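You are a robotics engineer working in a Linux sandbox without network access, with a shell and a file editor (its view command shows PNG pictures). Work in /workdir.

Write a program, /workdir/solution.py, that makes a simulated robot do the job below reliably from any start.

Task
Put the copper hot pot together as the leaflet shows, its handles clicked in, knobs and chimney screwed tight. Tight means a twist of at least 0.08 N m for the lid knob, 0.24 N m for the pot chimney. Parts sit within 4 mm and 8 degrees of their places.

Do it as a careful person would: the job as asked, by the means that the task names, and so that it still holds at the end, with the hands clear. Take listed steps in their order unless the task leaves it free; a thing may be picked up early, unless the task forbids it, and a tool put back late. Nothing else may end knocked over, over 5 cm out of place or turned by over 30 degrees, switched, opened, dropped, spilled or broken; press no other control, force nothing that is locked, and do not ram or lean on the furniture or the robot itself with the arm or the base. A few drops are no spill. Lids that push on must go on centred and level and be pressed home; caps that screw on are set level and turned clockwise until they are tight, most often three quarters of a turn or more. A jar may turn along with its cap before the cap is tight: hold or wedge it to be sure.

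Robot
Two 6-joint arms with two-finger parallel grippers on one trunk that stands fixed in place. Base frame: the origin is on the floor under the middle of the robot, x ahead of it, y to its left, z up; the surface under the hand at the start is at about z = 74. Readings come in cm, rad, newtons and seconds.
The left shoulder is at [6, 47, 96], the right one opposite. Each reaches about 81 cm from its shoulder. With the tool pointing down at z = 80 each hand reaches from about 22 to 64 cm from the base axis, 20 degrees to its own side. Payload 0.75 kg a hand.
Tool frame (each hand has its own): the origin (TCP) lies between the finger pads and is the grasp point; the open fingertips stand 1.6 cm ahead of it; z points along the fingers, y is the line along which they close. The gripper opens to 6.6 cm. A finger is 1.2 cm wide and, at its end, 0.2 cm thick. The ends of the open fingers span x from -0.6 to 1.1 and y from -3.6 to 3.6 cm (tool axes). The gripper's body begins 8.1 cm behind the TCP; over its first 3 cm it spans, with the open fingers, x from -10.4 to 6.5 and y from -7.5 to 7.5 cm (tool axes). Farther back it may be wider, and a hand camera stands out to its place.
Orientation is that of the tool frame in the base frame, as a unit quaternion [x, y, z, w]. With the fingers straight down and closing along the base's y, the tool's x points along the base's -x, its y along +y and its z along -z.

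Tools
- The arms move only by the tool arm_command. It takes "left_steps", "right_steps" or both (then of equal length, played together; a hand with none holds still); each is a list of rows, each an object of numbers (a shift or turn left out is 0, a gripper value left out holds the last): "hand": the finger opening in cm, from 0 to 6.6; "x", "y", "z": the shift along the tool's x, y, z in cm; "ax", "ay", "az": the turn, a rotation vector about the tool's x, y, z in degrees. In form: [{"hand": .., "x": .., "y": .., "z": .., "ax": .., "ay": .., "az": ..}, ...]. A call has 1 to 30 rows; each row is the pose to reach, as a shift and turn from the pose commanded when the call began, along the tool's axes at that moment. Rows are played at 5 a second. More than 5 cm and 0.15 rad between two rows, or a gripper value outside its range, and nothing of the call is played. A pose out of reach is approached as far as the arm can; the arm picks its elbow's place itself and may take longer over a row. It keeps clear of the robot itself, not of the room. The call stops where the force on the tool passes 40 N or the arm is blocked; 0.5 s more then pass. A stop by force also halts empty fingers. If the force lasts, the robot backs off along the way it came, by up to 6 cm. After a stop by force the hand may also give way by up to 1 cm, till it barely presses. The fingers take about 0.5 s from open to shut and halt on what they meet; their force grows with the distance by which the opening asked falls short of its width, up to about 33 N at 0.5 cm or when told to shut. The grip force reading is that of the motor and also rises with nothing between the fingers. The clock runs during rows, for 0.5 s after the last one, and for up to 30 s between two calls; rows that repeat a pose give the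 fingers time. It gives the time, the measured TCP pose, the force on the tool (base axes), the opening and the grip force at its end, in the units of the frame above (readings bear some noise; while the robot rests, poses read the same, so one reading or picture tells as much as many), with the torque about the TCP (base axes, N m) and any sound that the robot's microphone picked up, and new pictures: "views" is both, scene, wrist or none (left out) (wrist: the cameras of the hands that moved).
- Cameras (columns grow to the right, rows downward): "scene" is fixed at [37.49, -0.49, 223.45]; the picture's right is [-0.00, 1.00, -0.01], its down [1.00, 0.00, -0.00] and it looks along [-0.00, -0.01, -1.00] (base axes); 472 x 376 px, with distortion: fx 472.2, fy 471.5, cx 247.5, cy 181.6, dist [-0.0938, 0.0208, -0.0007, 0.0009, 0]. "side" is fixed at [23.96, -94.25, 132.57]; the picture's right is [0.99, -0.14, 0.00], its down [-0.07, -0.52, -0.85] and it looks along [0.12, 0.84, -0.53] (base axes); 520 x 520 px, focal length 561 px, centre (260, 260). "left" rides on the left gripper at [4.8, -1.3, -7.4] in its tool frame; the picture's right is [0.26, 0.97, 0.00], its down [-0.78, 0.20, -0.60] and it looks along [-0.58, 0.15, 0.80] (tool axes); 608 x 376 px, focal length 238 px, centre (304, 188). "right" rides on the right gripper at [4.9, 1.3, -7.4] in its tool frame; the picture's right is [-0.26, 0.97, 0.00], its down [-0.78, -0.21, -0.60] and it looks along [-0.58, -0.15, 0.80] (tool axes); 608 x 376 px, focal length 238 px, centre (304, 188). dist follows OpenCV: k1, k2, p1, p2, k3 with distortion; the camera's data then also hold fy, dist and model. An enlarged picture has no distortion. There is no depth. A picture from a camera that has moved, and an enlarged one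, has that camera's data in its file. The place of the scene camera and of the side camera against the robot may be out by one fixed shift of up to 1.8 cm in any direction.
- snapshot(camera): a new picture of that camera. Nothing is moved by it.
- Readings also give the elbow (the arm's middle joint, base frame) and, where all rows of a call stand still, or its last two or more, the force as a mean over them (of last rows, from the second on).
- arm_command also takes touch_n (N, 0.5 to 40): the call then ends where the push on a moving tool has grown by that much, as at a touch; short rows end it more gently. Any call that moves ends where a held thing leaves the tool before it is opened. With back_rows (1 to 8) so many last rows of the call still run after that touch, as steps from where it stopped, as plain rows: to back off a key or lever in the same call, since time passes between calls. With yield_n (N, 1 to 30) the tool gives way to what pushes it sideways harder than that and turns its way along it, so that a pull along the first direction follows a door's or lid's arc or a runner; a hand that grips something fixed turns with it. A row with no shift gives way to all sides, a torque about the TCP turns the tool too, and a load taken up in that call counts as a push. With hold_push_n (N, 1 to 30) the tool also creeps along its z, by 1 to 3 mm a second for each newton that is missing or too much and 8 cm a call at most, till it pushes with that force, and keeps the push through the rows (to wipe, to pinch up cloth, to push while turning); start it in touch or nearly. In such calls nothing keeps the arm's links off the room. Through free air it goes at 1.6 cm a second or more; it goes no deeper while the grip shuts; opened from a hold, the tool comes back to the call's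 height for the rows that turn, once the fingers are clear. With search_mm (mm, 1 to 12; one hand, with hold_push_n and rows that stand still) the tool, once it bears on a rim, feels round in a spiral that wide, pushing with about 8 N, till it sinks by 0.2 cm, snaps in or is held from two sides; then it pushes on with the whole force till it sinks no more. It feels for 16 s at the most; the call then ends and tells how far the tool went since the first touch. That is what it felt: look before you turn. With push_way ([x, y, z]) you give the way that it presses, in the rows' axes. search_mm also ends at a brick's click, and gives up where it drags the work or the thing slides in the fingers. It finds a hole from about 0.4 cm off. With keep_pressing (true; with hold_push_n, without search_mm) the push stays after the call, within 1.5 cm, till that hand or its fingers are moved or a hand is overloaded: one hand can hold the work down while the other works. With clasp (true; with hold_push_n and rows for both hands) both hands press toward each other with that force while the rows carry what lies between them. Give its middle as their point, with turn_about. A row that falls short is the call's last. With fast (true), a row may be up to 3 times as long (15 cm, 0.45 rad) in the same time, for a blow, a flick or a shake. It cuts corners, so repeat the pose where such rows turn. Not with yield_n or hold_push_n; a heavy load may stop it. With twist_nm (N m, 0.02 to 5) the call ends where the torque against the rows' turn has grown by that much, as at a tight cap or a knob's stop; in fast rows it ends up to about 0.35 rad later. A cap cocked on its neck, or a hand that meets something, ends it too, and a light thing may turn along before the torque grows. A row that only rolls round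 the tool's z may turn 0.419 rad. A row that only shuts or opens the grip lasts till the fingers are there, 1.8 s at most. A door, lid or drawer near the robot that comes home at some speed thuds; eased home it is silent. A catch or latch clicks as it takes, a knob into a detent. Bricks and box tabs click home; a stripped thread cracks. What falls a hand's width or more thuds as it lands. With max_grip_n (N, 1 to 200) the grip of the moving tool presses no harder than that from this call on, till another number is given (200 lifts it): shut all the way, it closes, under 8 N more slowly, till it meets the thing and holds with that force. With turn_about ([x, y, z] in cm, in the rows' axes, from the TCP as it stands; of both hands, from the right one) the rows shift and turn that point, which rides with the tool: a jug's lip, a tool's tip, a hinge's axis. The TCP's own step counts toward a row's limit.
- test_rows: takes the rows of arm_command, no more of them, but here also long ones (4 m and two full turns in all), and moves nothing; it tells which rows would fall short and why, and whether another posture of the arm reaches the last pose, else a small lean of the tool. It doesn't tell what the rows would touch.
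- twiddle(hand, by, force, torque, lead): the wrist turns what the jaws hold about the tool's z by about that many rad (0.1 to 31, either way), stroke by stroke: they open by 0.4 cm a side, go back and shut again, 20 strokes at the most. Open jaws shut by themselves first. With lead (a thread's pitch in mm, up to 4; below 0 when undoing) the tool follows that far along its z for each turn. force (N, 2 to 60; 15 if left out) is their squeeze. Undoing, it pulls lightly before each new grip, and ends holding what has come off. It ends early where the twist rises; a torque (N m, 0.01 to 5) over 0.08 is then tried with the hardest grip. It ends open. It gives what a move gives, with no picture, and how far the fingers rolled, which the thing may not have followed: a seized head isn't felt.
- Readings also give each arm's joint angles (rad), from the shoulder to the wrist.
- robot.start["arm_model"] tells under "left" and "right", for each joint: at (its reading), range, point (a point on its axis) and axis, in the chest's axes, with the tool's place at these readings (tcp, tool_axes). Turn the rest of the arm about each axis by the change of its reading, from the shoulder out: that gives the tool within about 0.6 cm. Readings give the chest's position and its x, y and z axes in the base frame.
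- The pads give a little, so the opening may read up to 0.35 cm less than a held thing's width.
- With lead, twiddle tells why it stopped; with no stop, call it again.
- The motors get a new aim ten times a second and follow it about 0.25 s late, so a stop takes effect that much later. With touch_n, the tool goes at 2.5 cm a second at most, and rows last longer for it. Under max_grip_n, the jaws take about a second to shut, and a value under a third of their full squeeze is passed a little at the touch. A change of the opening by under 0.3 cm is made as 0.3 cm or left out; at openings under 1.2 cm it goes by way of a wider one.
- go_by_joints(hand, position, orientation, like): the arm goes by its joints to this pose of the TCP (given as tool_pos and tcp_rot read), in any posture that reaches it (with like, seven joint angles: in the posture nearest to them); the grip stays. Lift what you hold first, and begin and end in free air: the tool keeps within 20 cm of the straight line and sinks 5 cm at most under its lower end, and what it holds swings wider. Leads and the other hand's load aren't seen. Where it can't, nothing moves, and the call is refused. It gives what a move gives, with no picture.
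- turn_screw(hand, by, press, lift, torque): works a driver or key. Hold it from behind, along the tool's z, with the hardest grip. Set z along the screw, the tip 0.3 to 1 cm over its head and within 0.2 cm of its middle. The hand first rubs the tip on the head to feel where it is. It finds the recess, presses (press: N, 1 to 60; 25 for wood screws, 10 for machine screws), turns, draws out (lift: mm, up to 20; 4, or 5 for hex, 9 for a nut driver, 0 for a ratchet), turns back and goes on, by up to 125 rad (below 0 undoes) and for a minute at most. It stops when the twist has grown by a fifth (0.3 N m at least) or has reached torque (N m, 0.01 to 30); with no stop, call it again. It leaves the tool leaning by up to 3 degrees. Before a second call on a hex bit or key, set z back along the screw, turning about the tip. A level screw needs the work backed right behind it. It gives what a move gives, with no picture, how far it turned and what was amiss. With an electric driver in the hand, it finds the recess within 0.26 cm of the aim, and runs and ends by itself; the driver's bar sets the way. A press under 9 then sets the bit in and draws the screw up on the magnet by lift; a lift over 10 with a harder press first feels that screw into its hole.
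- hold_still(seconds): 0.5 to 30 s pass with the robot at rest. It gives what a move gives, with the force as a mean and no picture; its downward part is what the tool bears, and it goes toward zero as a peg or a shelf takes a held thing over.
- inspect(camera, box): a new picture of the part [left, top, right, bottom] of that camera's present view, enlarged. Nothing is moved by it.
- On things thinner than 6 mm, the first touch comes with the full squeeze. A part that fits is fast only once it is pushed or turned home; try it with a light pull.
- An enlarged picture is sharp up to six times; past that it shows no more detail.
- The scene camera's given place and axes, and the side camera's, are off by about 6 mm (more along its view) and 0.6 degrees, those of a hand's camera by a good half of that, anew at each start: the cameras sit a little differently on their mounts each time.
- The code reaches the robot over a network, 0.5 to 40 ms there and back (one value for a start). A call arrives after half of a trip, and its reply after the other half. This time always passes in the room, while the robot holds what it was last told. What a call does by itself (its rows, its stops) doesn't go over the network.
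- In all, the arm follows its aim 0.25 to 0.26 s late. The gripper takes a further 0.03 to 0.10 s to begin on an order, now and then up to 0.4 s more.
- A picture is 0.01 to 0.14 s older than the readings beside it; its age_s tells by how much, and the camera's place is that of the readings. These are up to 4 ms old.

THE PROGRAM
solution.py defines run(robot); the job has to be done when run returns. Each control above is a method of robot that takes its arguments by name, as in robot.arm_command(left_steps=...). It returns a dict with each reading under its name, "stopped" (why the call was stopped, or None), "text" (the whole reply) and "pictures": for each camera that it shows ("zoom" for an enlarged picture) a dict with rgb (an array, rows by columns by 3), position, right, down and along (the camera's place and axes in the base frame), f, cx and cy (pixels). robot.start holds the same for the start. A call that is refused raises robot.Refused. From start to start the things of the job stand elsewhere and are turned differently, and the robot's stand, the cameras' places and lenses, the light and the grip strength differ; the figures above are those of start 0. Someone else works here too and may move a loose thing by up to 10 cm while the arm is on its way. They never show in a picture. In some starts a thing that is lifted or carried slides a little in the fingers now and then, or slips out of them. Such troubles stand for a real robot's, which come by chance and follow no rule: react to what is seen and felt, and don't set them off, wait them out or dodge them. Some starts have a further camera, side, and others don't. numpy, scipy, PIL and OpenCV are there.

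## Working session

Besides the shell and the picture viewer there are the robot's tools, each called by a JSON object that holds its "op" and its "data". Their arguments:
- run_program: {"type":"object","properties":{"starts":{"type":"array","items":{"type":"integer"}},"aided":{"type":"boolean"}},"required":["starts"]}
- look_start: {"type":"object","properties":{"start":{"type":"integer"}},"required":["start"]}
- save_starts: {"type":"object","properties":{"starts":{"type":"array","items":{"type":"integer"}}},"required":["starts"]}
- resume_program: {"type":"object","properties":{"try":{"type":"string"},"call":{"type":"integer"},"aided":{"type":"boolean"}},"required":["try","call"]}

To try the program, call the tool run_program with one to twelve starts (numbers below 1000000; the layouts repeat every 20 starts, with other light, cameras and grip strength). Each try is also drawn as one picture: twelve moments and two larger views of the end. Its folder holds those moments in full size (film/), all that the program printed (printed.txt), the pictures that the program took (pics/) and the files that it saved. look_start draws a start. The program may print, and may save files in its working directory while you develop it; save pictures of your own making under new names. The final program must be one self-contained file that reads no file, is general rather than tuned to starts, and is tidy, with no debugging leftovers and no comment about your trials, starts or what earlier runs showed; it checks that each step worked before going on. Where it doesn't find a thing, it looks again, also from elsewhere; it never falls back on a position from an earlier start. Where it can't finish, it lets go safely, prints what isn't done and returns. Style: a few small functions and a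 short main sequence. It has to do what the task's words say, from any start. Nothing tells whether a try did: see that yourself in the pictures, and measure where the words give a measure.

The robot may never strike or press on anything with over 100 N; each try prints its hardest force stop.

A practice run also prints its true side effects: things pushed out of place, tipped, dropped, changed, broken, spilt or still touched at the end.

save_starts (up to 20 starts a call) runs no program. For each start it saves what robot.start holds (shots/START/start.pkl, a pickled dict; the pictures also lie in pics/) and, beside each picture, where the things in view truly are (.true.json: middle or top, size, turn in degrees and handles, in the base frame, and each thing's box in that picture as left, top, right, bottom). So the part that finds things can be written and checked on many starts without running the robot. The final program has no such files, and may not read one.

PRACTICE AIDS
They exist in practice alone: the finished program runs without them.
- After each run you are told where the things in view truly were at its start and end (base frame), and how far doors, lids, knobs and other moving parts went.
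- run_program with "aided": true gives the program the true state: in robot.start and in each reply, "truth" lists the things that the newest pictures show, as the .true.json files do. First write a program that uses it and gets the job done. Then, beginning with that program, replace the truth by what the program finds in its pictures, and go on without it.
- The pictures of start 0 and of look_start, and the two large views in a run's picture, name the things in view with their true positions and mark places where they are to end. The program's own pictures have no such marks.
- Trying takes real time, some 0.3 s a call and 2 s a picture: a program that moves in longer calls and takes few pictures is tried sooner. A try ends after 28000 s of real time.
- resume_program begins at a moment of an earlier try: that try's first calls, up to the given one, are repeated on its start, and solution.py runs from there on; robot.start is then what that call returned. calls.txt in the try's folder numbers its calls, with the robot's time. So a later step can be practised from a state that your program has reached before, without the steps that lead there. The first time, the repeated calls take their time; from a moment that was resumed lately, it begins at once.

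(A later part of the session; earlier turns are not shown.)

```bash
cd /workdir/dev; cat a_geom.py b_shapes.py c_vision.py
```

```text
import copy
from collections import namedtuple

import cv2
import numpy as np
from scipy.linalg import block_diag
from scipy.spatial.transform import Rotation

inv, norm = np.linalg.inv, np.linalg.norm
chance = np.random.default_rng(0)


class Mishap(Exception):
    """Something did not go as expected; the step has to be looked at afresh."""


# ---------------------------------------------------------------- poses (cm, degrees)

def pose(shift=(0, 0, 0), turn=(0, 0, 0)):
    """A rigid motion, or rows of them for rows of shifts and turns."""
    shift, turn = np.broadcast_arrays(shift, turn)
    T = np.tile(np.eye(4), shift.shape[:-1] + (1, 1))
    T[..., :3, :3], T[..., :3, 3] = Rotation.from_rotvec(np.radians(turn)).as_matrix(), shift
    return T


def at(x=0., y=0., z=0., yaw=0.):
    return pose((x, y, z), (0, 0, yaw))


def upright(T, z):
    return at(*T[:2, 3], z, yaw_of(T))


def turn_of(T):
    return np.degrees(Rotation.from_matrix(T[:3, :3]).as_rotvec())


def yaw_of(T):
    return np.degrees(np.arctan2(T[1, 0] - T[0, 1], T[0, 0] + T[1, 1]))


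def tilt_of(T):
    return np.degrees(np.arccos(np.clip(T[2, 2], -1, 1)))


def wrap(angle, period=360.):
    return (angle + period / 2) % period - period / 2


def apply(T, points):
    return np.asarray(points, float) @ T[:3, :3].T + T[:3, 3]


def frame_of(axes, origin):
    return pose(origin, Rotation.from_matrix(np.array(axes).T).as_rotvec(degrees=True))


def gap_between(T, goal):
    """Shifts (cm) and turns (rad) along the world's axes that lead from poses to their goals."""
    turn = goal[..., :3, :3] @ np.swapaxes(T[..., :3, :3], -1, -2)
    return np.concatenate([goal[..., :3, 3] - T[..., :3, 3], Rotation.from_matrix(turn).as_rotvec()], -1)


def adjoint(T):
    """Takes a small motion along and about the axes of T to one along and about those of the world."""
    R = T[:3, :3]
    return np.block([[R, np.radians(np.cross(T[:3, 3], R.T).T)], [np.zeros((3, 3)), R]])


def hand_pose(place, heading=0., pitch=0.):
    """The tool pointing down, its camera looking along heading, and its fingers swung that way by pitch."""
    return at(*place, heading) @ pose(turn=(0, 180 - pitch, 0))


def lattice(*axes):
    return np.stack(np.meshgrid(*axes, indexing="ij"), -1).reshape(-1, len(axes))


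def span(half, step):
    n = int(np.ceil(half / step))
    return np.arange(-n, n + 1) * step


# ---------------------------------------------------------------- meshes

def skin(rings, closed=True):
    """Triangles between successive rings of points."""
    m, n = rings.shape[:2]
    i, j = np.mgrid[:m - 1, :n if closed else n - 1].reshape(2, -1)
    a, b = i * n + j, i * n + (j + 1) % n
    return rings.reshape(-1, 3), np.r_[np.c_[a, b, b + n], np.c_[a, b + n, a + n]]


def lathe(profile, n=40, arc=None, spread=(0, 0)):
    """Turns (radius, height) points about z; spread pulls the quarters apart to a rounded rectangle."""
    angle = np.radians(np.linspace(*arc, n) if arc else (np.arange(n) + .5) * 360 / n)
    way = np.c_[np.cos(angle), np.sin(angle)]
    rings = [np.c_[max(r, 1e-3) * way + np.sign(way) * spread, np.full(n, z)] for r, z in profile]
    return skin(np.array(rings), closed=not arc)


def loft(*outlines):
    """Closed body through convex outlines of equal length."""
    rings = np.array(outlines, float)
    ends = [1e-3 * ring + .999 * ring.mean(0) for ring in rings[[0, -1]]]
    return skin(np.array([ends[0], *rings, ends[1]]))


def plate(outline, y0, y1):
    return loft(*[[(x, y, z) for x, z in outline] for y in (y0, y1)])


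def box(x0, x1, y0, y1, z0, z1):
    return plate([(x0, z0), (x1, z0), (x1, z1), (x0, z1)], y0, y1)


def wire(path, radius, n=20):
    """Round bar along a path of (x, z) points."""
    path = np.array([(x, 0, z) for x, z in path])
    along = np.gradient(path, np.r_[0, np.cumsum(norm(np.diff(path, axis=0), axis=1))], axis=0)
    side = np.cross(along / norm(along, axis=1, keepdims=True), (0, 1, 0))
    angle = np.arange(n)[:, None] * 2 * np.pi / n
    return loft(*(path[:, None] + radius * (side[:, None] * np.cos(angle) + np.sin(angle) * (0, 1, 0))))


def put(piece, T):
    return apply(T, piece[0]), piece[1]


class Shape:
    """A mesh with its edges; those that are creases or outlines show in pictures."""

    def __init__(self, *pieces):
        first = np.cumsum([0] + [len(v) for v, _ in pieces])
        self.points = np.vstack([v for v, _ in pieces])
        self.faces = np.vstack([f + k for (_, f), k in zip(pieces, first)])
        a, b, c = self.points[self.faces.T]
        normal = np.cross(b - a, c - a)
        normal /= norm(normal, axis=1, keepdims=True) + 1e-15
        sides = np.sort(self.faces[:, [0, 1, 1, 2, 2, 0]].reshape(-1, 2), axis=1)
        self.edges, one = np.unique(sides, axis=0, return_index=True)
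        other = len(sides) - 1 - np.unique(sides[::-1], axis=0, return_index=True)[1]
        self.normals = normal[one // 3], normal[other // 3]
        self.crease = (one == other) | ((self.normals[0] * self.normals[1]).sum(1) < .93)
        a, b = self.points[self.edges.T]
        cloud = np.vstack([a + share * (b - a) for share in np.linspace(0, 1, 9)])
        self.cloud = cloud[np.unique(np.round(cloud / .8), axis=0, return_index=True)[1]]
        self.middle = (self.points.min(0) + self.points.max(0)) / 2
        self.radius = norm(self.points - self.middle, axis=1).max()

    def lines(self, eye):
        sight = self.points[self.edges[:, 0]] - eye
        one, other = [(n * sight).sum(1) for n in self.normals]
        return self.edges[self.crease | (one * other < 0)]


# ---------------------------------------------------------------- the kit (each shape stands on z = 0)

def pot_shape():
    """The handles lie along x; the door faces -y."""
    pieces = [lathe([(0, 0), (7.98, 0), (7.98, .4), (7.78, .6), (0, .6)], 64),
              lathe([(5.38, .6), (5.38, 2.95)], arc=(-58, 238)),
              lathe([(5.38, 2.95), (5.38, 5.05), (7.58, 5.56), (9.64, 7.46), (9.94, 11.15), (10.35, 11.15),
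                     (10.35, 11.9), (10.09, 11.9), (10.09, 11.48), (9.59, 11.48), (9.19, 7.5), (7.65, 5.95),
                     (3.68, 5.95), (3.68, 13.03), (3.03, 13.03), (3.03, 14.5), (2.76, 14.5), (2.76, 8.38),
                     (2.14, 8.38), (2.14, 8.1)], 64)]
    socket = lathe([(.8, 9.6), (.8, 10.96), (.5, 10.96), (.38, 10.85), (.38, 9.6)], 24)
    for s in (1, -1):
        pieces += [box(s * 2.32, s * 2.57, -5.95, 3.6, .6, 1.1), box(s * 9.8, s * 12.25, -3.09, 3.09, 9.17, 9.6),
                   box(s * 9.14, s * 10.3, -.27, .27, 11.48, 12.38), *[put(socket, at(s * 11.43, y)) for y in (2.2, -2.2)]]
        ribs = box(3.6, 4.5, s * .19, s * .43, 5.95, 10.4), box(8.6, 9.5, s * .19, s * .43, 8, 10.47)
        pieces += [put(rib, at(yaw=yaw)) for rib in ribs for yaw in (45, 135, 225, 315)]
    return Shape(*pieces)


def finger_pieces(gap):
    """Blades and knuckles of the two fingers, in the tool's frame."""
    def slab(*levels):
        return loft(*[[(a, .168 - .101 * z, z), (b, .168 - .101 * z, z), (b, y, z), (a, y, z)] for a, b, y, z in levels])

    pieces = [slab((-.13, .85, .16, 1.6), (-2.47, 2.11, 3.03, -4.8)), slab((-2.47, 2.11, 3.03, -4.8), (-2, 2.3, 3, -7.4)),
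              put(lathe([(0, .7), (1, .7), (1, 2.7), (0, 2.7)], 24), pose((1.82, 0, -5.03), (-90, 0, 0)))]
    return [((v + (0, gap / 2, 0)) * (1, s, 1), f) for v, f in pieces for s in (1, -1)]


BEND = [(2.2, 0), (2.2, 1)] + [(.93 + 1.27 * np.cos(a), 3.98 + 1.27 * np.sin(a)) for a in np.linspace(0, np.pi / 2, 7)]
SHAPES = {
    "pot": pot_shape(),
    "tray": Shape(lathe([(1.4, 0), (1.4, .84), (1.15, .84), (.9, .4)], 32, spread=(15.54, 14.55))),
    "pan": Shape(put(loft(*lathe([(.45, 0), (.55, .1), (.55, 1.43)], 24, spread=(1.65, 3.77))[0].reshape(3, -1, 3)), at(0, 3.68)),
                 box(-.81, .81, -8, -.64, 0, .29), put(lathe([(.8, .29), (.8, 2.98), (.6, 3.19), (0, 3.19)], 24), at(0, -7.17))),
    "grate": Shape(lathe([(1.8, 0), (2.6, 0), (2.6, .43), (1.8, .43), (1.8, 0)]),
                   lathe([(.48, .43), (.48, 8.04), (.33, 8.19), (0, 8.19)], 24),
                   *[put(box(-1.82, 1.82, -.3, .3, 0, .43), at(yaw=yaw)) for yaw in (0, 60, 120)]),
    "charcoal": Shape(lathe([(0, 0), (2.05, 0), (2.05, 7.5), (0, 7.5)], 6), lathe([(.58, 7.5), (.58, 7.51)], 24)),
    "divider": Shape(plate([(-2.7, 0), (.7, 0), (2.7, 1.95), (2.7, 5.1), (-2.7, 5.1)], -.13, .13)),
    "handle": Shape(wire(BEND + [(-x, z) for x, z in BEND[::-1]], .39)),
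    "lid": Shape(lathe([(9.96, 0), (9.96, .2), (5.53, 1.26), (3.9, 1.63), (3.21, 1.6), (3.21, 1.4), (9.96, 0)], arc=(-177.7, -2.3)),
                 put(lathe([(1.01, .8), (1.01, 1.5), (.28, 1.5), (.28, 2.97), (.18, 3.07), (0, 3.07)], 24), at(0, -6.46))),
    "knob": Shape(lathe([(0, 0), (.98, 0), (.98, 1.05), (1.38, 1.45), (1.38, 2.22), (.9, 2.58), (0, 2.58)], 32)),
    "chimney": Shape(lathe([(3.2, 0), (3.68, 0), (3.68, .36), (3.45, .36), (3.43, 1.5), (2.53, 4.9), (2.53, 6.33),
                            (2.08, 6.33), (2.08, 7.35), (1.85, 7.35), (1.85, 5), (3.2, 1.5), (3.2, 0)])),
    "pipe": Shape(lathe([(2.28, 0), (2.53, 0), (2.53, 4.98), (2.28, 4.98), (2.28, 0)])),
    "cap": Shape(lathe([(0, 0), (2.03, 0), (2.03, .75), (2.78, .75), (2.78, .88), (1.19, 1.4), (.55, 1.47), (.55, 2),
                        (.88, 2.18), (.88, 3.17), (.59, 3.38), (0, 3.38)])),
}


# ---------------------------------------------------------------- pictures

def camera_of(picture):
    return frame_of([picture[k] for k in ("right", "down", "along")], picture["position"])


class View:
    """A picture with its colour gradients; eye is the camera that took it."""

    def __init__(self, picture, eye):
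        self.rgb, self.eye = np.ascontiguousarray(picture["rgb"], np.uint8), eye
        self.f, self.centre = picture["f"], np.array([picture["cx"], picture["cy"]]) - .5
        self.size = np.array(self.rgb.shape[1::-1])
        if "dist" in picture:
            lens = [np.array([[self.f, 0, self.centre[0]], [0, fy, self.centre[1]], [0, 0, 1]])
                    for fy in (picture["fy"], self.f)]
            self.rgb = cv2.undistort(self.rgb, lens[0], np.array(picture["dist"], float), None, lens[1])
        self.light = cv2.GaussianBlur(np.log(self.rgb.astype(np.float32) + 25), (0, 0), 1.)
        self.dx, self.dy = [cv2.Sobel(self.light, cv2.CV_32F, *d, scale=1 / 8) for d in ((1, 0), (0, 1))]
        self.grain, self.fields = max(float(np.median(norm(self.dx, axis=2))), .002), {}

    @property
    def camera(self):
        return self.eye.pose

    def pixels(self, local):
        return self.f * local[..., :2] / np.maximum(local[..., 2:], .1) + self.centre.astype(local.dtype)

    def project(self, points):
        return self.pixels(apply(inv(self.camera), points))

    def hidden(self, local, solids):
        """Which points (camera frame) lie behind a face of the solids."""
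        uv, covered = self.pixels(local).astype(np.float32), np.zeros(len(local), bool)
        for corners in solids if len(local) else ():
            corners = corners[(corners[..., 2].min(1) > .3) & (corners[..., 2].min(1) < local[:, 2].max())]
            flat = self.pixels(corners)
            low, high = flat.min(1).astype(np.float32), flat.max(1).astype(np.float32)
            near = np.flatnonzero(((low < uv.max(0)) & (high > uv.min(0))).all(1))
            left = np.flatnonzero(~covered)
            u, v = uv[left, :1], uv[left, 1:]
            i, k = np.nonzero((u > low[near, 0]) & (u < high[near, 0]) & (v > low[near, 1]) & (v < high[near, 1]))
            i, k = left[i], near[k]
            d = flat[k] - uv[i, None]
            share = d[:, [1, 2, 0], 0] * d[:, [2, 0, 1], 1] - d[:, [1, 2, 0], 1] * d[:, [2, 0, 1], 0]
            share /= share.sum(1, keepdims=True) + 1e-12
            nearness = (share / corners[k, :, 2]).sum(1)
            covered[i[(share > 1e-6).all(1) & (nearness * (local[i, 2] - .06) > 1)]] = True
        return covered

    def solid(self, shape, T):
        return apply(inv(self.camera) @ T, shape.points)[shape.faces]

    def outline(self, shape, T, solids, spacing=5.):
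        """Visible points on a shape's lines, each with a second one a little farther along, in the shape's frame."""
        seen = inv(self.camera) @ T
        lines = shape.points[shape.lines(inv(seen)[:3, 3])]
        lines = lines[apply(seen, lines)[..., 2].min(1) > 1]
        length = np.minimum(norm(np.diff(self.pixels(apply(seen, lines)), axis=1)[:, 0], axis=1), 1000)
        total = np.r_[0, np.cumsum(length)]
        places = np.arange(spacing / 2, total[-1], spacing)
        k = np.searchsorted(total, places) - 1
        along = lines[k, 1] - lines[k, 0]
        points = lines[k, 0] + along * ((places - total[k]) / length[k])[:, None]
        marks = np.stack([points, points + .05 * along / norm(along, axis=1, keepdims=True)], 1)
        uv = self.pixels(apply(seen, points))
        marks = marks[((uv > 4) & (uv < self.size - 5)).all(1)]
        return marks[~self.hidden(apply(seen, marks[:, 0]), solids)]

    def trace(self, marks):
        """The pixels of marks (camera frame), and the normals of their lines there."""
        uv = self.pixels(marks)
        along = uv[..., 1, :] - uv[..., 0, :]
        normal = np.stack([-along[..., 1], along[..., 0]], -1)
        return uv[..., 0, :], normal / (np.hypot(normal[..., :1], normal[..., 1:]) + 1e-9)

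    def edges_across(self, uv, normal, reach):
        """The clearest picture edges along each normal: their offsets and their strengths (0 to 1)."""
        steps = np.arange(-reach - 1, reach + 2)
        along = normal[:, ::-1] * (1, -1)
        gx = gy = 0
        for side in (-2, 0, 2):
            grid = ((uv + side * along)[:, None] + steps[:, None] * normal[:, None]).astype(np.float32)
            gx = gx + cv2.remap(self.dx, grid, None, cv2.INTER_LINEAR) / 3
            gy = gy + cv2.remap(self.dy, grid, None, cv2.INTER_LINEAR) / 3
        across, aslant = [norm(gx * w[:, :1, None] + gy * w[:, 1:, None], axis=2) for w in (normal, along)]
        before, here, after = across[:, :-2], across[:, 1:-1], across[:, 2:]
        height = np.where((here > before) & (here >= after), np.maximum(here - 2 * aslant[:, 1:-1], 0), 0)
        offset = steps[1:-1] + np.clip((after - before) / (2 * np.maximum(2 * here - before - after, 1e-9)), -.5, .5)
        best = np.argsort(-height, axis=1)[:, :2 + reach // 2]
        height = np.take_along_axis(height, best, 1) / self.grain
        return np.take_along_axis(offset, best, 1), height ** 2 / (height ** 2 + 9) * (height / (height + 6)) ** .5

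    def field(self, blur):
        """The way that the picture's edges run near each pixel, as the cosine and sine of twice its angle."""
        if blur not in self.fields:
            xx, yy, xy = (self.dx ** 2).sum(2), (self.dy ** 2).sum(2), (self.dx * self.dy).sum(2)
            field = np.dstack([xx - yy, 2 * xy]) / (xx + yy + (4 * self.grain) ** 2)[..., None]
            field = cv2.GaussianBlur(field, (0, 0), blur) * max(1., .7 * blur)
            field /= np.maximum(1, norm(field, axis=2, keepdims=True))
            self.fields[blur] = np.pad(field, ((1, 1), (1, 1), (0, 0)))
        return self.fields[blur]

    def agreement(self, marks, poses, blur=1., most=300):
        """How well the marks' lines meet picture edges (up to 1), for each of these poses of their frame."""
        if len(marks) < 6:
            return np.zeros(len(poses))
        marks, scores = marks[::len(marks) // most + 1].reshape(-1, 3).astype(np.float32), []
        seen = (inv(self.camera) @ poses).astype(np.float32)
        for batch in np.array_split(seen, len(seen) * len(marks) // 100000 + 1):
            local = marks @ batch[:, :3, :3].transpose(0, 2, 1) + batch[:, None, :3, 3]
            uv, normal = self.trace(local.reshape(len(batch), -1, 2, 3))
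            u, v = [np.clip(uv[..., k] + 1.5, 0, self.size[k] + 1).astype(int) for k in (0, 1)]
            field, nx, ny = self.field(blur)[v, u], normal[..., 0], normal[..., 1]
            scores.append((field[..., 0] * (nx * nx - ny * ny) + 2 * field[..., 1] * nx * ny).mean(1))
        return np.concatenate(scores)

    def search(self, marks, T, doubt, count, caution=.003):
        """The motion in the frame of T, within its doubt (a covariance), that lays the marks best on the picture."""
        root, best = np.linalg.cholesky(doubt), np.zeros((1, 6))
        for share, blur in ((1.2, 5.), (.4, 3.), (.2, 2.), (.08, 1.)):
            tries = np.r_[best, best[chance.integers(len(best), size=count)] + share * chance.normal(size=(count, 6))]
            steps = tries @ root.T
            cost = (caution * tries ** 2 + .1 * np.maximum(abs(tries) - 3, 0)).sum(1)
            score = self.agreement(marks, T @ pose(steps[:, :3], steps[:, 3:]), blur) - cost
            best = tries[np.argsort(-score)[:count // 50]]
        return root @ best[0]

    def evidence(self, marks, T, reach):
        """For each mark: how it moves across its line with a motion in the frame of T, and the edges near it."""
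        seen = inv(self.camera) @ T
        local = apply(seen, marks)
        uv, normal = self.trace(local)
        depth = np.maximum(local[:, 0, 2:], .5)
        pull = np.c_[normal, -(normal * local[:, 0, :2]).sum(1, keepdims=True) / depth] * self.f / depth @ seen[:3, :3]
        return np.c_[pull, np.radians(np.cross(marks[:, 0], pull))], *self.edges_across(uv, normal, reach)


def settle(J, offsets, strength, known, guess, widths):
    """Least squares in which each point takes the edges near it, more and more narrowly."""
    x = np.zeros(J.shape[1])
    for width in widths:
        liking = strength * np.exp(-.5 * ((offsets - (J @ x)[:, None]) / width) ** 2)
        total = liking.sum(1) + 1e-9
        weight = total / (total + .25) / (4 * width) ** 2
        information = J.T @ (J * weight[:, None]) + known
        x = np.linalg.solve(information, J.T @ (weight * (liking * offsets).sum(1) / total) + known @ guess)
    return x, information
```

```bash
cd /workdir/dev; cat d_arm.py e_world.py
```

```text
# ---------------------------------------------------------------- the arms

JOINTS = [0, 1, 3, 4, 5, 6]
LEVER = np.array([1, 1, 1, 10, 10, 10.])
STIFFNESS = np.array([43, 265, 227, 78, 37, 10.4])
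# A joint rests off its aim (mrad) by its sag, and trails it by its friction; both grow with the reach of the
# upper arm, the forearm and the hand (columns: constant, then per cm of each).
SAG = np.array([[0, 0, 0, 0], [.08, .523, .464, .266], [.04, 0, .256, -.084], [0, 0, 0, 0], [-.57, 0, 0, .274], [0, 0, 0, 0]])
DRAG = np.array([[3.2, 0, 0, 0], [8.4, .28, .2, .13], [7.3, 0, 0, 0], [1.6, 0, 0, 0], [2.5, 0, 0, .03], [3, 0, 0, 0]])
STIR, ROLL_DRAG = np.array([1.4, 1.3, 3, .5, 1.7, 1]) / 1000, .04


class Arm:
    """An arm with its soft joints; errors holds those of its joint angles, of its foot's place and of its tool."""

    def __init__(self, robot, side):
        self.robot, self.side = robot, side
        start, model = robot.start, robot.start["arm_model"][side]
        chest = frame_of(start["chest axes"], start["chest position"])
        self.zero, self.pivots = np.array(model["at"])[JOINTS], apply(chest, model["point"])[JOINTS]
        axes = np.array(model["axis"])[JOINTS] @ chest[:3, :3].T
        self.axes, self.home = axes / norm(axes, axis=1, keepdims=True), chest @ frame_of(model["tool_axes"], model["tcp"])
        self.shoulder, self.mount = self.pivots[1], inv(self.home) @ camera_of(start["pictures"][side])
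        self.clockwise = np.sign(self.axes[5] @ self.home[:3, 2])
        self.errors, self.carrier, self.q = np.zeros(15), None, self.zero
        self.aim, self.in_step, self.clicked = self.zero, False, False
        self.note(start)

    def chain(self, q):
        """Tool poses, Jacobians and joint places for rows of joint angles, as the robot reckons them."""
        q = np.atleast_2d(q)
        turn, shift, axes, places = np.eye(3)[None], np.zeros((len(q), 3)), [], []
        for axis, pivot, angle in zip(self.axes, self.pivots, (q - self.zero).T):
            places.append(turn @ pivot + shift)
            turn = turn @ Rotation.from_rotvec(angle[:, None] * axis).as_matrix()
            shift = places[-1] - turn @ pivot
            axes.append(turn @ axis)
        T = np.tile(np.eye(4), (len(q), 1, 1))
        T[:, :3, :3], T[:, :3, 3] = turn, shift
        T, axes, places = T @ self.home, np.stack(axes, 1), np.stack(places, 1)
        return T, np.concatenate([np.cross(axes, T[:, None, :3, 3] - places), axes], 2).transpose(0, 2, 1), places

    def true_chain(self, q):
        T, J, places = self.chain(q + np.radians(self.errors[:6]))
        return pose(self.errors[6:9]) @ T @ pose(self.errors[9:12], self.errors[12:]), J, places + self.errors[6:9]

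    @property
    def pose(self):
        return self.true_chain(self.q)[0][0]

    def slopes(self):
        """How the tool moves with each of the errors."""
        T, J, places = [a[0] for a in self.true_chain(self.q)]
        return np.c_[np.r_[np.radians(np.cross(places, J[3:].T).T), J[3:]], np.eye(6, 3), adjoint(T)]

    def amend(self, step):
        self.errors = self.errors + step

    def solve(self, goals, q, chain=None, rounds=12, damping=.02):
        """Joint angles near q for rows of poses, and by how much they miss them."""
        q = np.atleast_2d(q) + np.zeros((len(goals), 6))
        for _ in range(rounds):
            T, J, _ = (chain or self.true_chain)(q)
            miss, J = gap_between(T, goals) * LEVER, J * LEVER[:, None]
            back = J.transpose(0, 2, 1)
            step = np.linalg.solve(back @ J + damping ** 2 * np.eye(6), back @ miss[..., None])[..., 0]
            q = q + step / np.maximum(1, abs(step[:, :5]).max(1, keepdims=True) / .4)
            q[:, 2] = np.maximum(q[:, 2], .3)
        return q, norm(miss, axis=1)

    def postures(self, goals):
        """The usual posture (elbow up, hand hanging) for rows of poses, and by how much it misses them."""
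        out = goals[:, :2, 3] - 20 * goals[:, :2, 2] - self.shoulder[:2]
        then = self.pivots[4, :2] - self.shoulder[:2]
        swing = wrap(np.arctan2(out[:, 1], out[:, 0]) - np.arctan2(then[1], then[0]), 2 * np.pi)
        q = np.tile([self.zero[0], .4, 1.6, 0, 1.1, 0], (len(goals), 1))
        q[:, 0] += swing * self.axes[0, 2]
        hand = np.swapaxes(self.true_chain(q)[0][:, :3, :3], 1, 2) @ goals[:, :3, :3]
        q[:, 5] = np.arctan2(hand[:, 1, 0] - hand[:, 0, 1], hand[:, 0, 0] + hand[:, 1, 1]) * self.clockwise
        q, miss = self.solve(goals, q, rounds=12, damping=.3)
        q[:, 5] = wrap(q[:, 5], 2 * np.pi)
        return q, miss

    def strain(self, goals):
        """How awkward these poses are: a stretched elbow, a straight wrist, or a joint near its end."""
        q, miss = self.postures(goals)
        over = lambda excess: np.maximum(excess, 0)
        return (100 * over(miss - .02) + 12 * over(1.25 - q[:, 2]) ** 2 + 25 * over(.65 - q[:, 4]) ** 2
                + 30 * over(abs(q[:, 5]) - 2.6) ** 2 + 30 * over(q[:, 4] - 1.9) ** 2 + 30 * over(q[:, 2] - 2.7) ** 2)

    def note(self, reply):
        """Takes in the readings of a reply."""
        read = lambda name: np.array(reply[f"{self.side}_{name}"])
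        T = pose(read("tool_pos"), Rotation.from_quat(read("tcp_rot")).as_rotvec(degrees=True))
        self.q = self.solve(T[None], read("joint angles")[JOINTS], self.chain, 3, .5)[0][0]
        self.gap, self.force, self.torque = float(read("finger_gap")), read("ft_force"), read("torque")

    def note_camera(self, picture):
        self.q = self.solve((camera_of(picture) @ inv(self.mount))[None], self.q, self.chain, 3, .5)[0][0]

    def lag(self, q, way, push):
        """How far the joints stay off their aims while they turn these ways (-1 to 1) and the tool pushes (N)."""
        T, J, places = self.chain(q)
        outward = np.cross(J[:, 3:, 1], (0, 0, 1))
        stations = np.stack([places[:, 1], places[:, 2], places[:, 4], T[:, :3, 3]], 1)
        reach = np.c_[np.ones(len(q)), (np.diff(stations, axis=1) * outward[:, None]).sum(2)]
        bent = (np.array(push)[:, None] * J[:, :3]).sum(1) / 100 / STIFFNESS
        return (reach @ SAG.T - way * (reach @ DRAG.T)) / 1000 - bent

    def call(self, control, **arguments):
        """After a stop the commanded pose is known only roughly."""
        try:
            reply = getattr(self.robot, control)(**arguments)
        except self.robot.Refused as refusal:
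            raise Mishap(f"a move was refused: {refusal}")
        self.note(reply)
        self.clicked = self.clicked or any(sound in reply["text"] for sound in ("click", "snap"))
        if reply["stopped"]:
            self.aim, self.in_step = self.at_ease(), False
        return reply

    def at_ease(self):
        """The joint aims that hold the arm where it is, with no push."""
        return self.q - self.lag(self.q[None], 0, (0, 0, 0))[0]

    def swing_to(self, aim):
        """Goes by the joints through free air, which also makes the commanded pose known."""
        T = self.chain(aim)[0][0]
        self.aim, self.in_step = aim, True
        self.call("go_by_joints", hand=self.side, position=T[:3, 3].tolist(),
                  orientation=Rotation.from_matrix(T[:3, :3]).as_quat().tolist(), like=np.insert(aim, 2, 0).tolist())

    def play(self, aims, rest=0, hand=None, **options):
        """Sends joint aims as rows."""
        aims = np.vstack([aims] + [aims[-1]] * rest)
        for part in np.split(aims, range(30, len(aims), 30)):
            rows = [dict(zip(("x", "y", "z", "ax", "ay", "az", "hand"), [*D[:3, 3].tolist(), *turn_of(D).tolist()]
                             + [hand] * (hand is not None))) for D in inv(self.chain(self.aim)[0]) @ self.chain(part)[0]]
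            self.aim = part[-1]
            reply = self.call("arm_command", **{self.side + "_steps": rows}, **options)
            if reply["stopped"]:
                raise Mishap(f"the {self.side} arm stopped: {reply['stopped']}")
        return reply

    def follow(self, path, speed, rest=2, push=(0, 0, 0), **options):
        """Runs along rows of joint angles at a speed in cm/s, with each joint's aim ahead by its lag."""
        way = np.clip(np.diff(np.vstack([self.q, path]), axis=0) * len(path) / STIR, -1, 1)
        aims = np.vstack([self.aim, path - self.lag(path, way, push)])
        sent, meant = [gap_between(T[:-1], T[1:]) for T in (self.chain(aims)[0], self.chain(np.vstack([self.q, path]))[0])]
        rows = np.max([norm(sent[:, :3], axis=1) / 4.3, norm(sent[:, 3:], axis=1) / .13, norm(meant[:, :3], axis=1) * 5 / speed], 0)
        rows = np.r_[0, np.cumsum(rows + 1e-9)]
        times = np.linspace(0, rows[-1], int(rows[-1]) + 2)[1:]
        return self.play(np.array([np.interp(times, rows, a) for a in aims.T]).T, rest, **options)

    def line(self, q, end, count=12, level=True):
        """Joint angles between two postures that keep the tool on a straight line, and what it holds level."""
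        share = np.linspace(0, 1, count + 1)[:, None]
        path = q + share * (end - q)
        poses = self.true_chain(path)[0]
        poses[:, :3, 3] = poses[0, :3, 3] + share * (poses[-1, :3, 3] - poses[0, :3, 3])
        if level:
            yaw = np.unwrap([yaw_of(T) for T in poses @ inv(poses[0])], period=360)[-1]
            turns = pose(turn=share * (0, 0, yaw)) @ pose(turn=share * turn_of(at(yaw=-yaw) @ poses[-1] @ inv(poses[0])))
            poses[:, :3, :3] = (turns @ poses[0])[:, :3, :3]
        return self.solve(poses[1:], path[1:], rounds=8, damping=.5)[0]

    def move(self, *goals, speed=18., **options):
        """Goes through the poses on straight lines."""
        q, path = self.q, []
        for goal in goals:
            near = norm(gap_between(self.true_chain(q)[0][0], goal) * LEVER) < 4
            end, miss = self.solve(goal[None], q, rounds=5, damping=.3) if near else self.postures(goal[None])
            if miss[0] > 1:
                raise Mishap(f"a pose is out of the {self.side} arm's reach")
            path.append(self.line(q, end[0]))
            q = end[0]
        return self.follow(np.vstack(path), speed, **options)

    def reach(self, goal, point=(0, 0, 0), within=.1, speed=10., tries=4, **options):
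        """Goes to a pose and corrects till a point of the tool is there, sideways most of all."""
        for _ in range(tries):
            self.move(goal, speed=speed, **options)
            miss = norm((apply(goal, point) - apply(self.pose, point)) * (1, 1, .4))
            if miss < within:
                break
        return miss

    def grip(self, gap, rest=2, force=200.):
        self.play(self.aim[None], rest, float(gap), max_grip_n=force)

    def roll(self, to):
        """Turns the wrist alone to an angle (rad, clockwise); gives the torque that it meets there."""
        turn = to * self.clockwise - self.aim[5]
        self.play(self.aim + np.outer(np.linspace(0, turn, int(abs(turn) / .35) + 2)[1:], np.eye(6)[5]), 2)
        return self.torque[2] - ROLL_DRAG


# ---------------------------------------------------------------- what is known of the room

TABLE, TRAY = 74., 74.4
GRAIN = np.array([.012, .012, .012, .08, .08, .08])
WOBBLE = np.array([.03, .03, .03, .12, .12, .1])


class Thing:
    """A shape (or a camera) whose pose is known in the frame of what carries it."""

    def __init__(self, kind, local, carrier=None):
        self.kind, self.shape, self.local, self.carrier = kind, SHAPES.get(kind), local, carrier
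        self.placed = self.confirmed = False

    @property
    def pose(self):
        return self.carrier.pose @ self.local if self.carrier else self.local

    def slopes(self):
        return adjoint(self.pose)

    def amend(self, step):
        self.local = self.local @ pose(step[:3], step[3:])


class World:
    """The arms, cameras and things, with one covariance for all their errors (a Kalman filter)."""

    def __init__(self, robot):
        self.robot, self.slots, self.doubt, self.things = robot, {}, np.zeros((0, 0)), []
        self.arms = self.left, self.right = Arm(robot, "left"), Arm(robot, "right")
        self.lenses = {name: (one["f"], (one["cx"], one["cy"]), np.array(one["rgb"].shape[1::-1]))
                       for name, one in robot.start["pictures"].items()}
        self.overhead = self.add(Thing("camera", camera_of(robot.start["pictures"]["scene"])), [1.2, 1.2, 1.4, .5, .5, .5])
        for arm in self.arms:
            self.add(arm, [.9, .5, .6, 2.5, 1.8, 1.8, .6, .3, .2, .08, .08, .1, .3, .3, .5])
            arm.eye = self.add(Thing("camera", arm.mount, arm), [.25, .25, .35, .3, .3, .3])
            arm.fingers, arm.last_look = self.add(Thing("fingers", np.eye(4), arm), np.zeros(6)), arm.q

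    def add(self, member, spread):
        self.slots[member] = np.arange(len(spread)) + len(self.doubt)
        self.doubt = np.pad(self.doubt, (0, len(spread)))
        self.blur(member, spread)
        if getattr(member, "shape", None):
            self.things.append(member)
        return member

    def blur(self, member, spread, frame=None):
        """Adds doubt along and about a member's own axes, or those of a frame."""
        k, root = self.slots[member][-len(spread):], np.diag(spread)
        if frame is not None:
            root = adjoint(inv(member.pose) @ frame) @ root
        self.doubt[np.ix_(k, k)] += root @ root.T

    def hand_over(self, thing, carrier, T, spread, frame=None):
        """The thing is now at T on a new carrier (None is the table)."""
        thing.carrier, thing.local = carrier, inv(carrier.pose) @ T if carrier else T
        self.doubt[self.slots[thing]] = self.doubt[:, self.slots[thing]] = 0
        self.blur(thing, spread, frame)

    def flip(self, thing):
        """A thing turns out to stand half a turn round."""
        k, signs = self.slots[thing], np.array([-1, -1, 1, -1, -1, 1])
        thing.local = thing.local @ at(yaw=180)
        self.doubt[k] *= signs[:, None]
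        self.doubt[:, k] *= signs

    def other(self, arm):
        return self.left if arm is self.right else self.right

    def all(self, kind):
        return [thing for thing in self.things if thing.kind == kind]

    def family(self, thing):
        """A thing and all that rests on it."""
        return [thing] + [kin for child in self.things if child.carrier is thing for kin in self.family(child)]

    def slopes(self, thing, eye):
        """How a thing moves, in its own frame and as seen by a camera, with each of the errors."""
        slopes = np.zeros((6, len(self.doubt)))
        for member, sign in ((thing, 1), (eye, -1)):
            while member:
                slopes[:, self.slots[member]] += sign * member.slopes()
                member = member.carrier
        return adjoint(inv(thing.pose)) @ slopes

    def gain(self, things, eye):
        slopes = np.vstack([self.slopes(thing, eye) for thing in things])
        doubt = slopes @ self.doubt @ slopes.T + np.diag(np.tile(GRAIN ** 2, len(things)))
        return slopes, doubt, self.doubt @ slopes.T @ inv(doubt)

    def amend(self, step):
        for member, k in self.slots.items():
            member.amend(step[k])

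    def outlines(self, view, things, most=350):
        """The visible marks of those of the things that show."""
        arm = view.eye.carrier
        if arm:
            arm.fingers.shape = Shape(*finger_pieces(arm.gap))
        solids = [view.solid(thing.shape, thing.pose) for thing in ([arm.fingers] if arm else []) + self.things]
        marks = {thing: view.outline(thing.shape, thing.pose, solids, 6. if thing.shape.radius > 9 else 4.) for thing in things}
        if arm and arm.fingers in marks:
            marks[arm.fingers] = marks[arm.fingers][marks[arm.fingers][:, 0, 2] > -3.3]
        return {thing: m[::len(m) // most + 1] for thing, m in marks.items() if len(m) >= 8}

    def marks_of(self, view, leader, group):
        """The visible marks of a group of things, in the frame of one of them."""
        marks = [apply(inv(leader.pose) @ thing.pose, m) for thing, m in self.outlines(view, group).items()]
        return np.vstack(marks + [np.zeros((0, 2, 3))])

    def spot(self, view, thing, spreads, frame):
        """How well a thing shows in a picture. Where it shows badly, and well after a motion in a frame within
        one of the spreads, it is taken to have moved."""
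        marks, inner = self.marks_of(view, thing, self.family(thing)), inv(frame) @ thing.pose
        if len(marks) < 20:
            return 1.
        marks, doubt = apply(inner, marks), adjoint(inner) @ self.gain([thing], view.eye)[1] @ adjoint(inner).T

        def best_within(spread, count):
            motion = view.search(marks, frame, doubt + np.diag(spread) ** 2, count, .008)
            T = frame @ pose(motion[:3], motion[3:])
            return view.agreement(marks, T[None])[0], T @ inner

        best = near = best_within(np.zeros(6), 600)[0]
        mark('spot', kind=thing.kind, near=near, count=len(marks))
        for spread, bad, good in zip(spreads, (.45, .2), (.4, .5)):
            score, T = best_within(spread, 3000) if best < bad else (0, None)
            if score > max(best + .15, good):
                mark('spot', kind=thing.kind, far=score, motion=gap_between(thing.pose, T) * (1, 1, 1, 57, 57, 57))
                best, thing.local = score, thing.local @ inv(thing.pose) @ T
                self.blur(thing, np.multiply(spread, .5), frame)
        return best

    def scan_yaw(self, view, thing, half):
        """Finds how a nearly round thing is turned, from those of its lines that move when it turns."""
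        start, tries, found = thing.local, pose(turn=span(15, 1.)[:, None] * (0, 0, 1)), []
        for yaw in span(half - 15, 30):
            thing.local = start @ at(yaw=yaw)
            marks = self.marks_of(view, thing, self.family(thing))
            pull = abs(view.evidence(marks, thing.pose, 2)[0][:, 5])
            score = view.agreement(marks[pull > .25 * np.percentile(pull, 97)], thing.pose @ tries, 1.5)
            found.append((score.max(), thing.local @ tries[score.argmax()]))
        thing.local = max(found, key=lambda one: one[0])[1]
        mark('yaw', by=yaw_of(inv(start) @ thing.local), scores=np.array([one[0] for one in found]))

    def refine(self, view, things, sought=(), reaches=(6, 3, 3)):
        """Fits the things to a picture, after a search for each (leader, followers, count) of sought.

        Returns how well each one agrees with the picture."""
        total = np.zeros(len(self.doubt))
        for leader, group, count in sought:
            _, doubt, gain = self.gain([leader], view.eye)
            step = gain @ view.search(self.marks_of(view, leader, group), leader.pose, doubt, count)
            self.amend(step)
            total += step
        marks = self.outlines(view, things)
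        for reach in reaches if marks else ():
            slopes, doubt, gain = self.gain(marks, view.eye)
            J, offsets, strength = zip(*[view.evidence(m, thing.pose, reach) for thing, m in marks.items()])
            motion, information = settle(block_diag(*J), np.vstack(offsets), np.vstack(strength), inv(doubt),
                                         -slopes @ total, np.geomspace(reach / 2, max(.7, reach / 6), 8))
            step = gain @ (motion + slopes @ total) - total
            self.amend(step)
            total += step
        if marks:
            self.doubt -= gain @ (doubt - inv(information)) @ gain.T
            self.doubt = (self.doubt + self.doubt.T) / 2
        return {thing: view.agreement(m, thing.pose[None])[0] for thing, m in marks.items()}

    def picture(self, name, eye, points):
        """A new picture; if points are given, an enlarged one of the part that shows them."""
        if points is None:
            return self.robot.snapshot(camera=name)["pictures"][name]
        (f, centre, full), local = self.lenses[name], apply(inv(eye.pose), points)
        uv = f * local[:, :2] / np.maximum(local[:, 2:], 1) + centre
        size = full * min(1, (np.ptp(uv, axis=0) / full).max())
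        corner = np.clip((uv.min(0) + uv.max(0) - size) / 2, 0, full - size)
        return self.robot.inspect(camera=name, box=np.r_[corner, corner + size].astype(int).tolist())["pictures"]["zoom"]

    def hand_view(self, arm, about=None):
        """The picture of a hand's camera, or an enlarged one of the 15 cm about a point."""
        ends = None if about is None else about + np.outer((-7.5, 7.5), arm.eye.pose[:3, 0])
        picture = self.picture(arm.side, arm.eye, ends)
        arm.note_camera(picture)
        self.blur(arm, WOBBLE * min(1.5, .3 + 3 * norm(arm.q - arm.last_look) ** .5))
        arm.last_look = arm.q
        return View(picture, arm.eye)

    def overhead_view(self, T=None, half=(0, 0)):
        """The scene camera's picture, or an enlarged one of a rectangle about T."""
        corners = None if T is None else apply(T, lattice([-half[0], half[0]], [-half[1], half[1]], [0, 6]))
        return View(self.picture("scene", self.overhead, corners), self.overhead)
```

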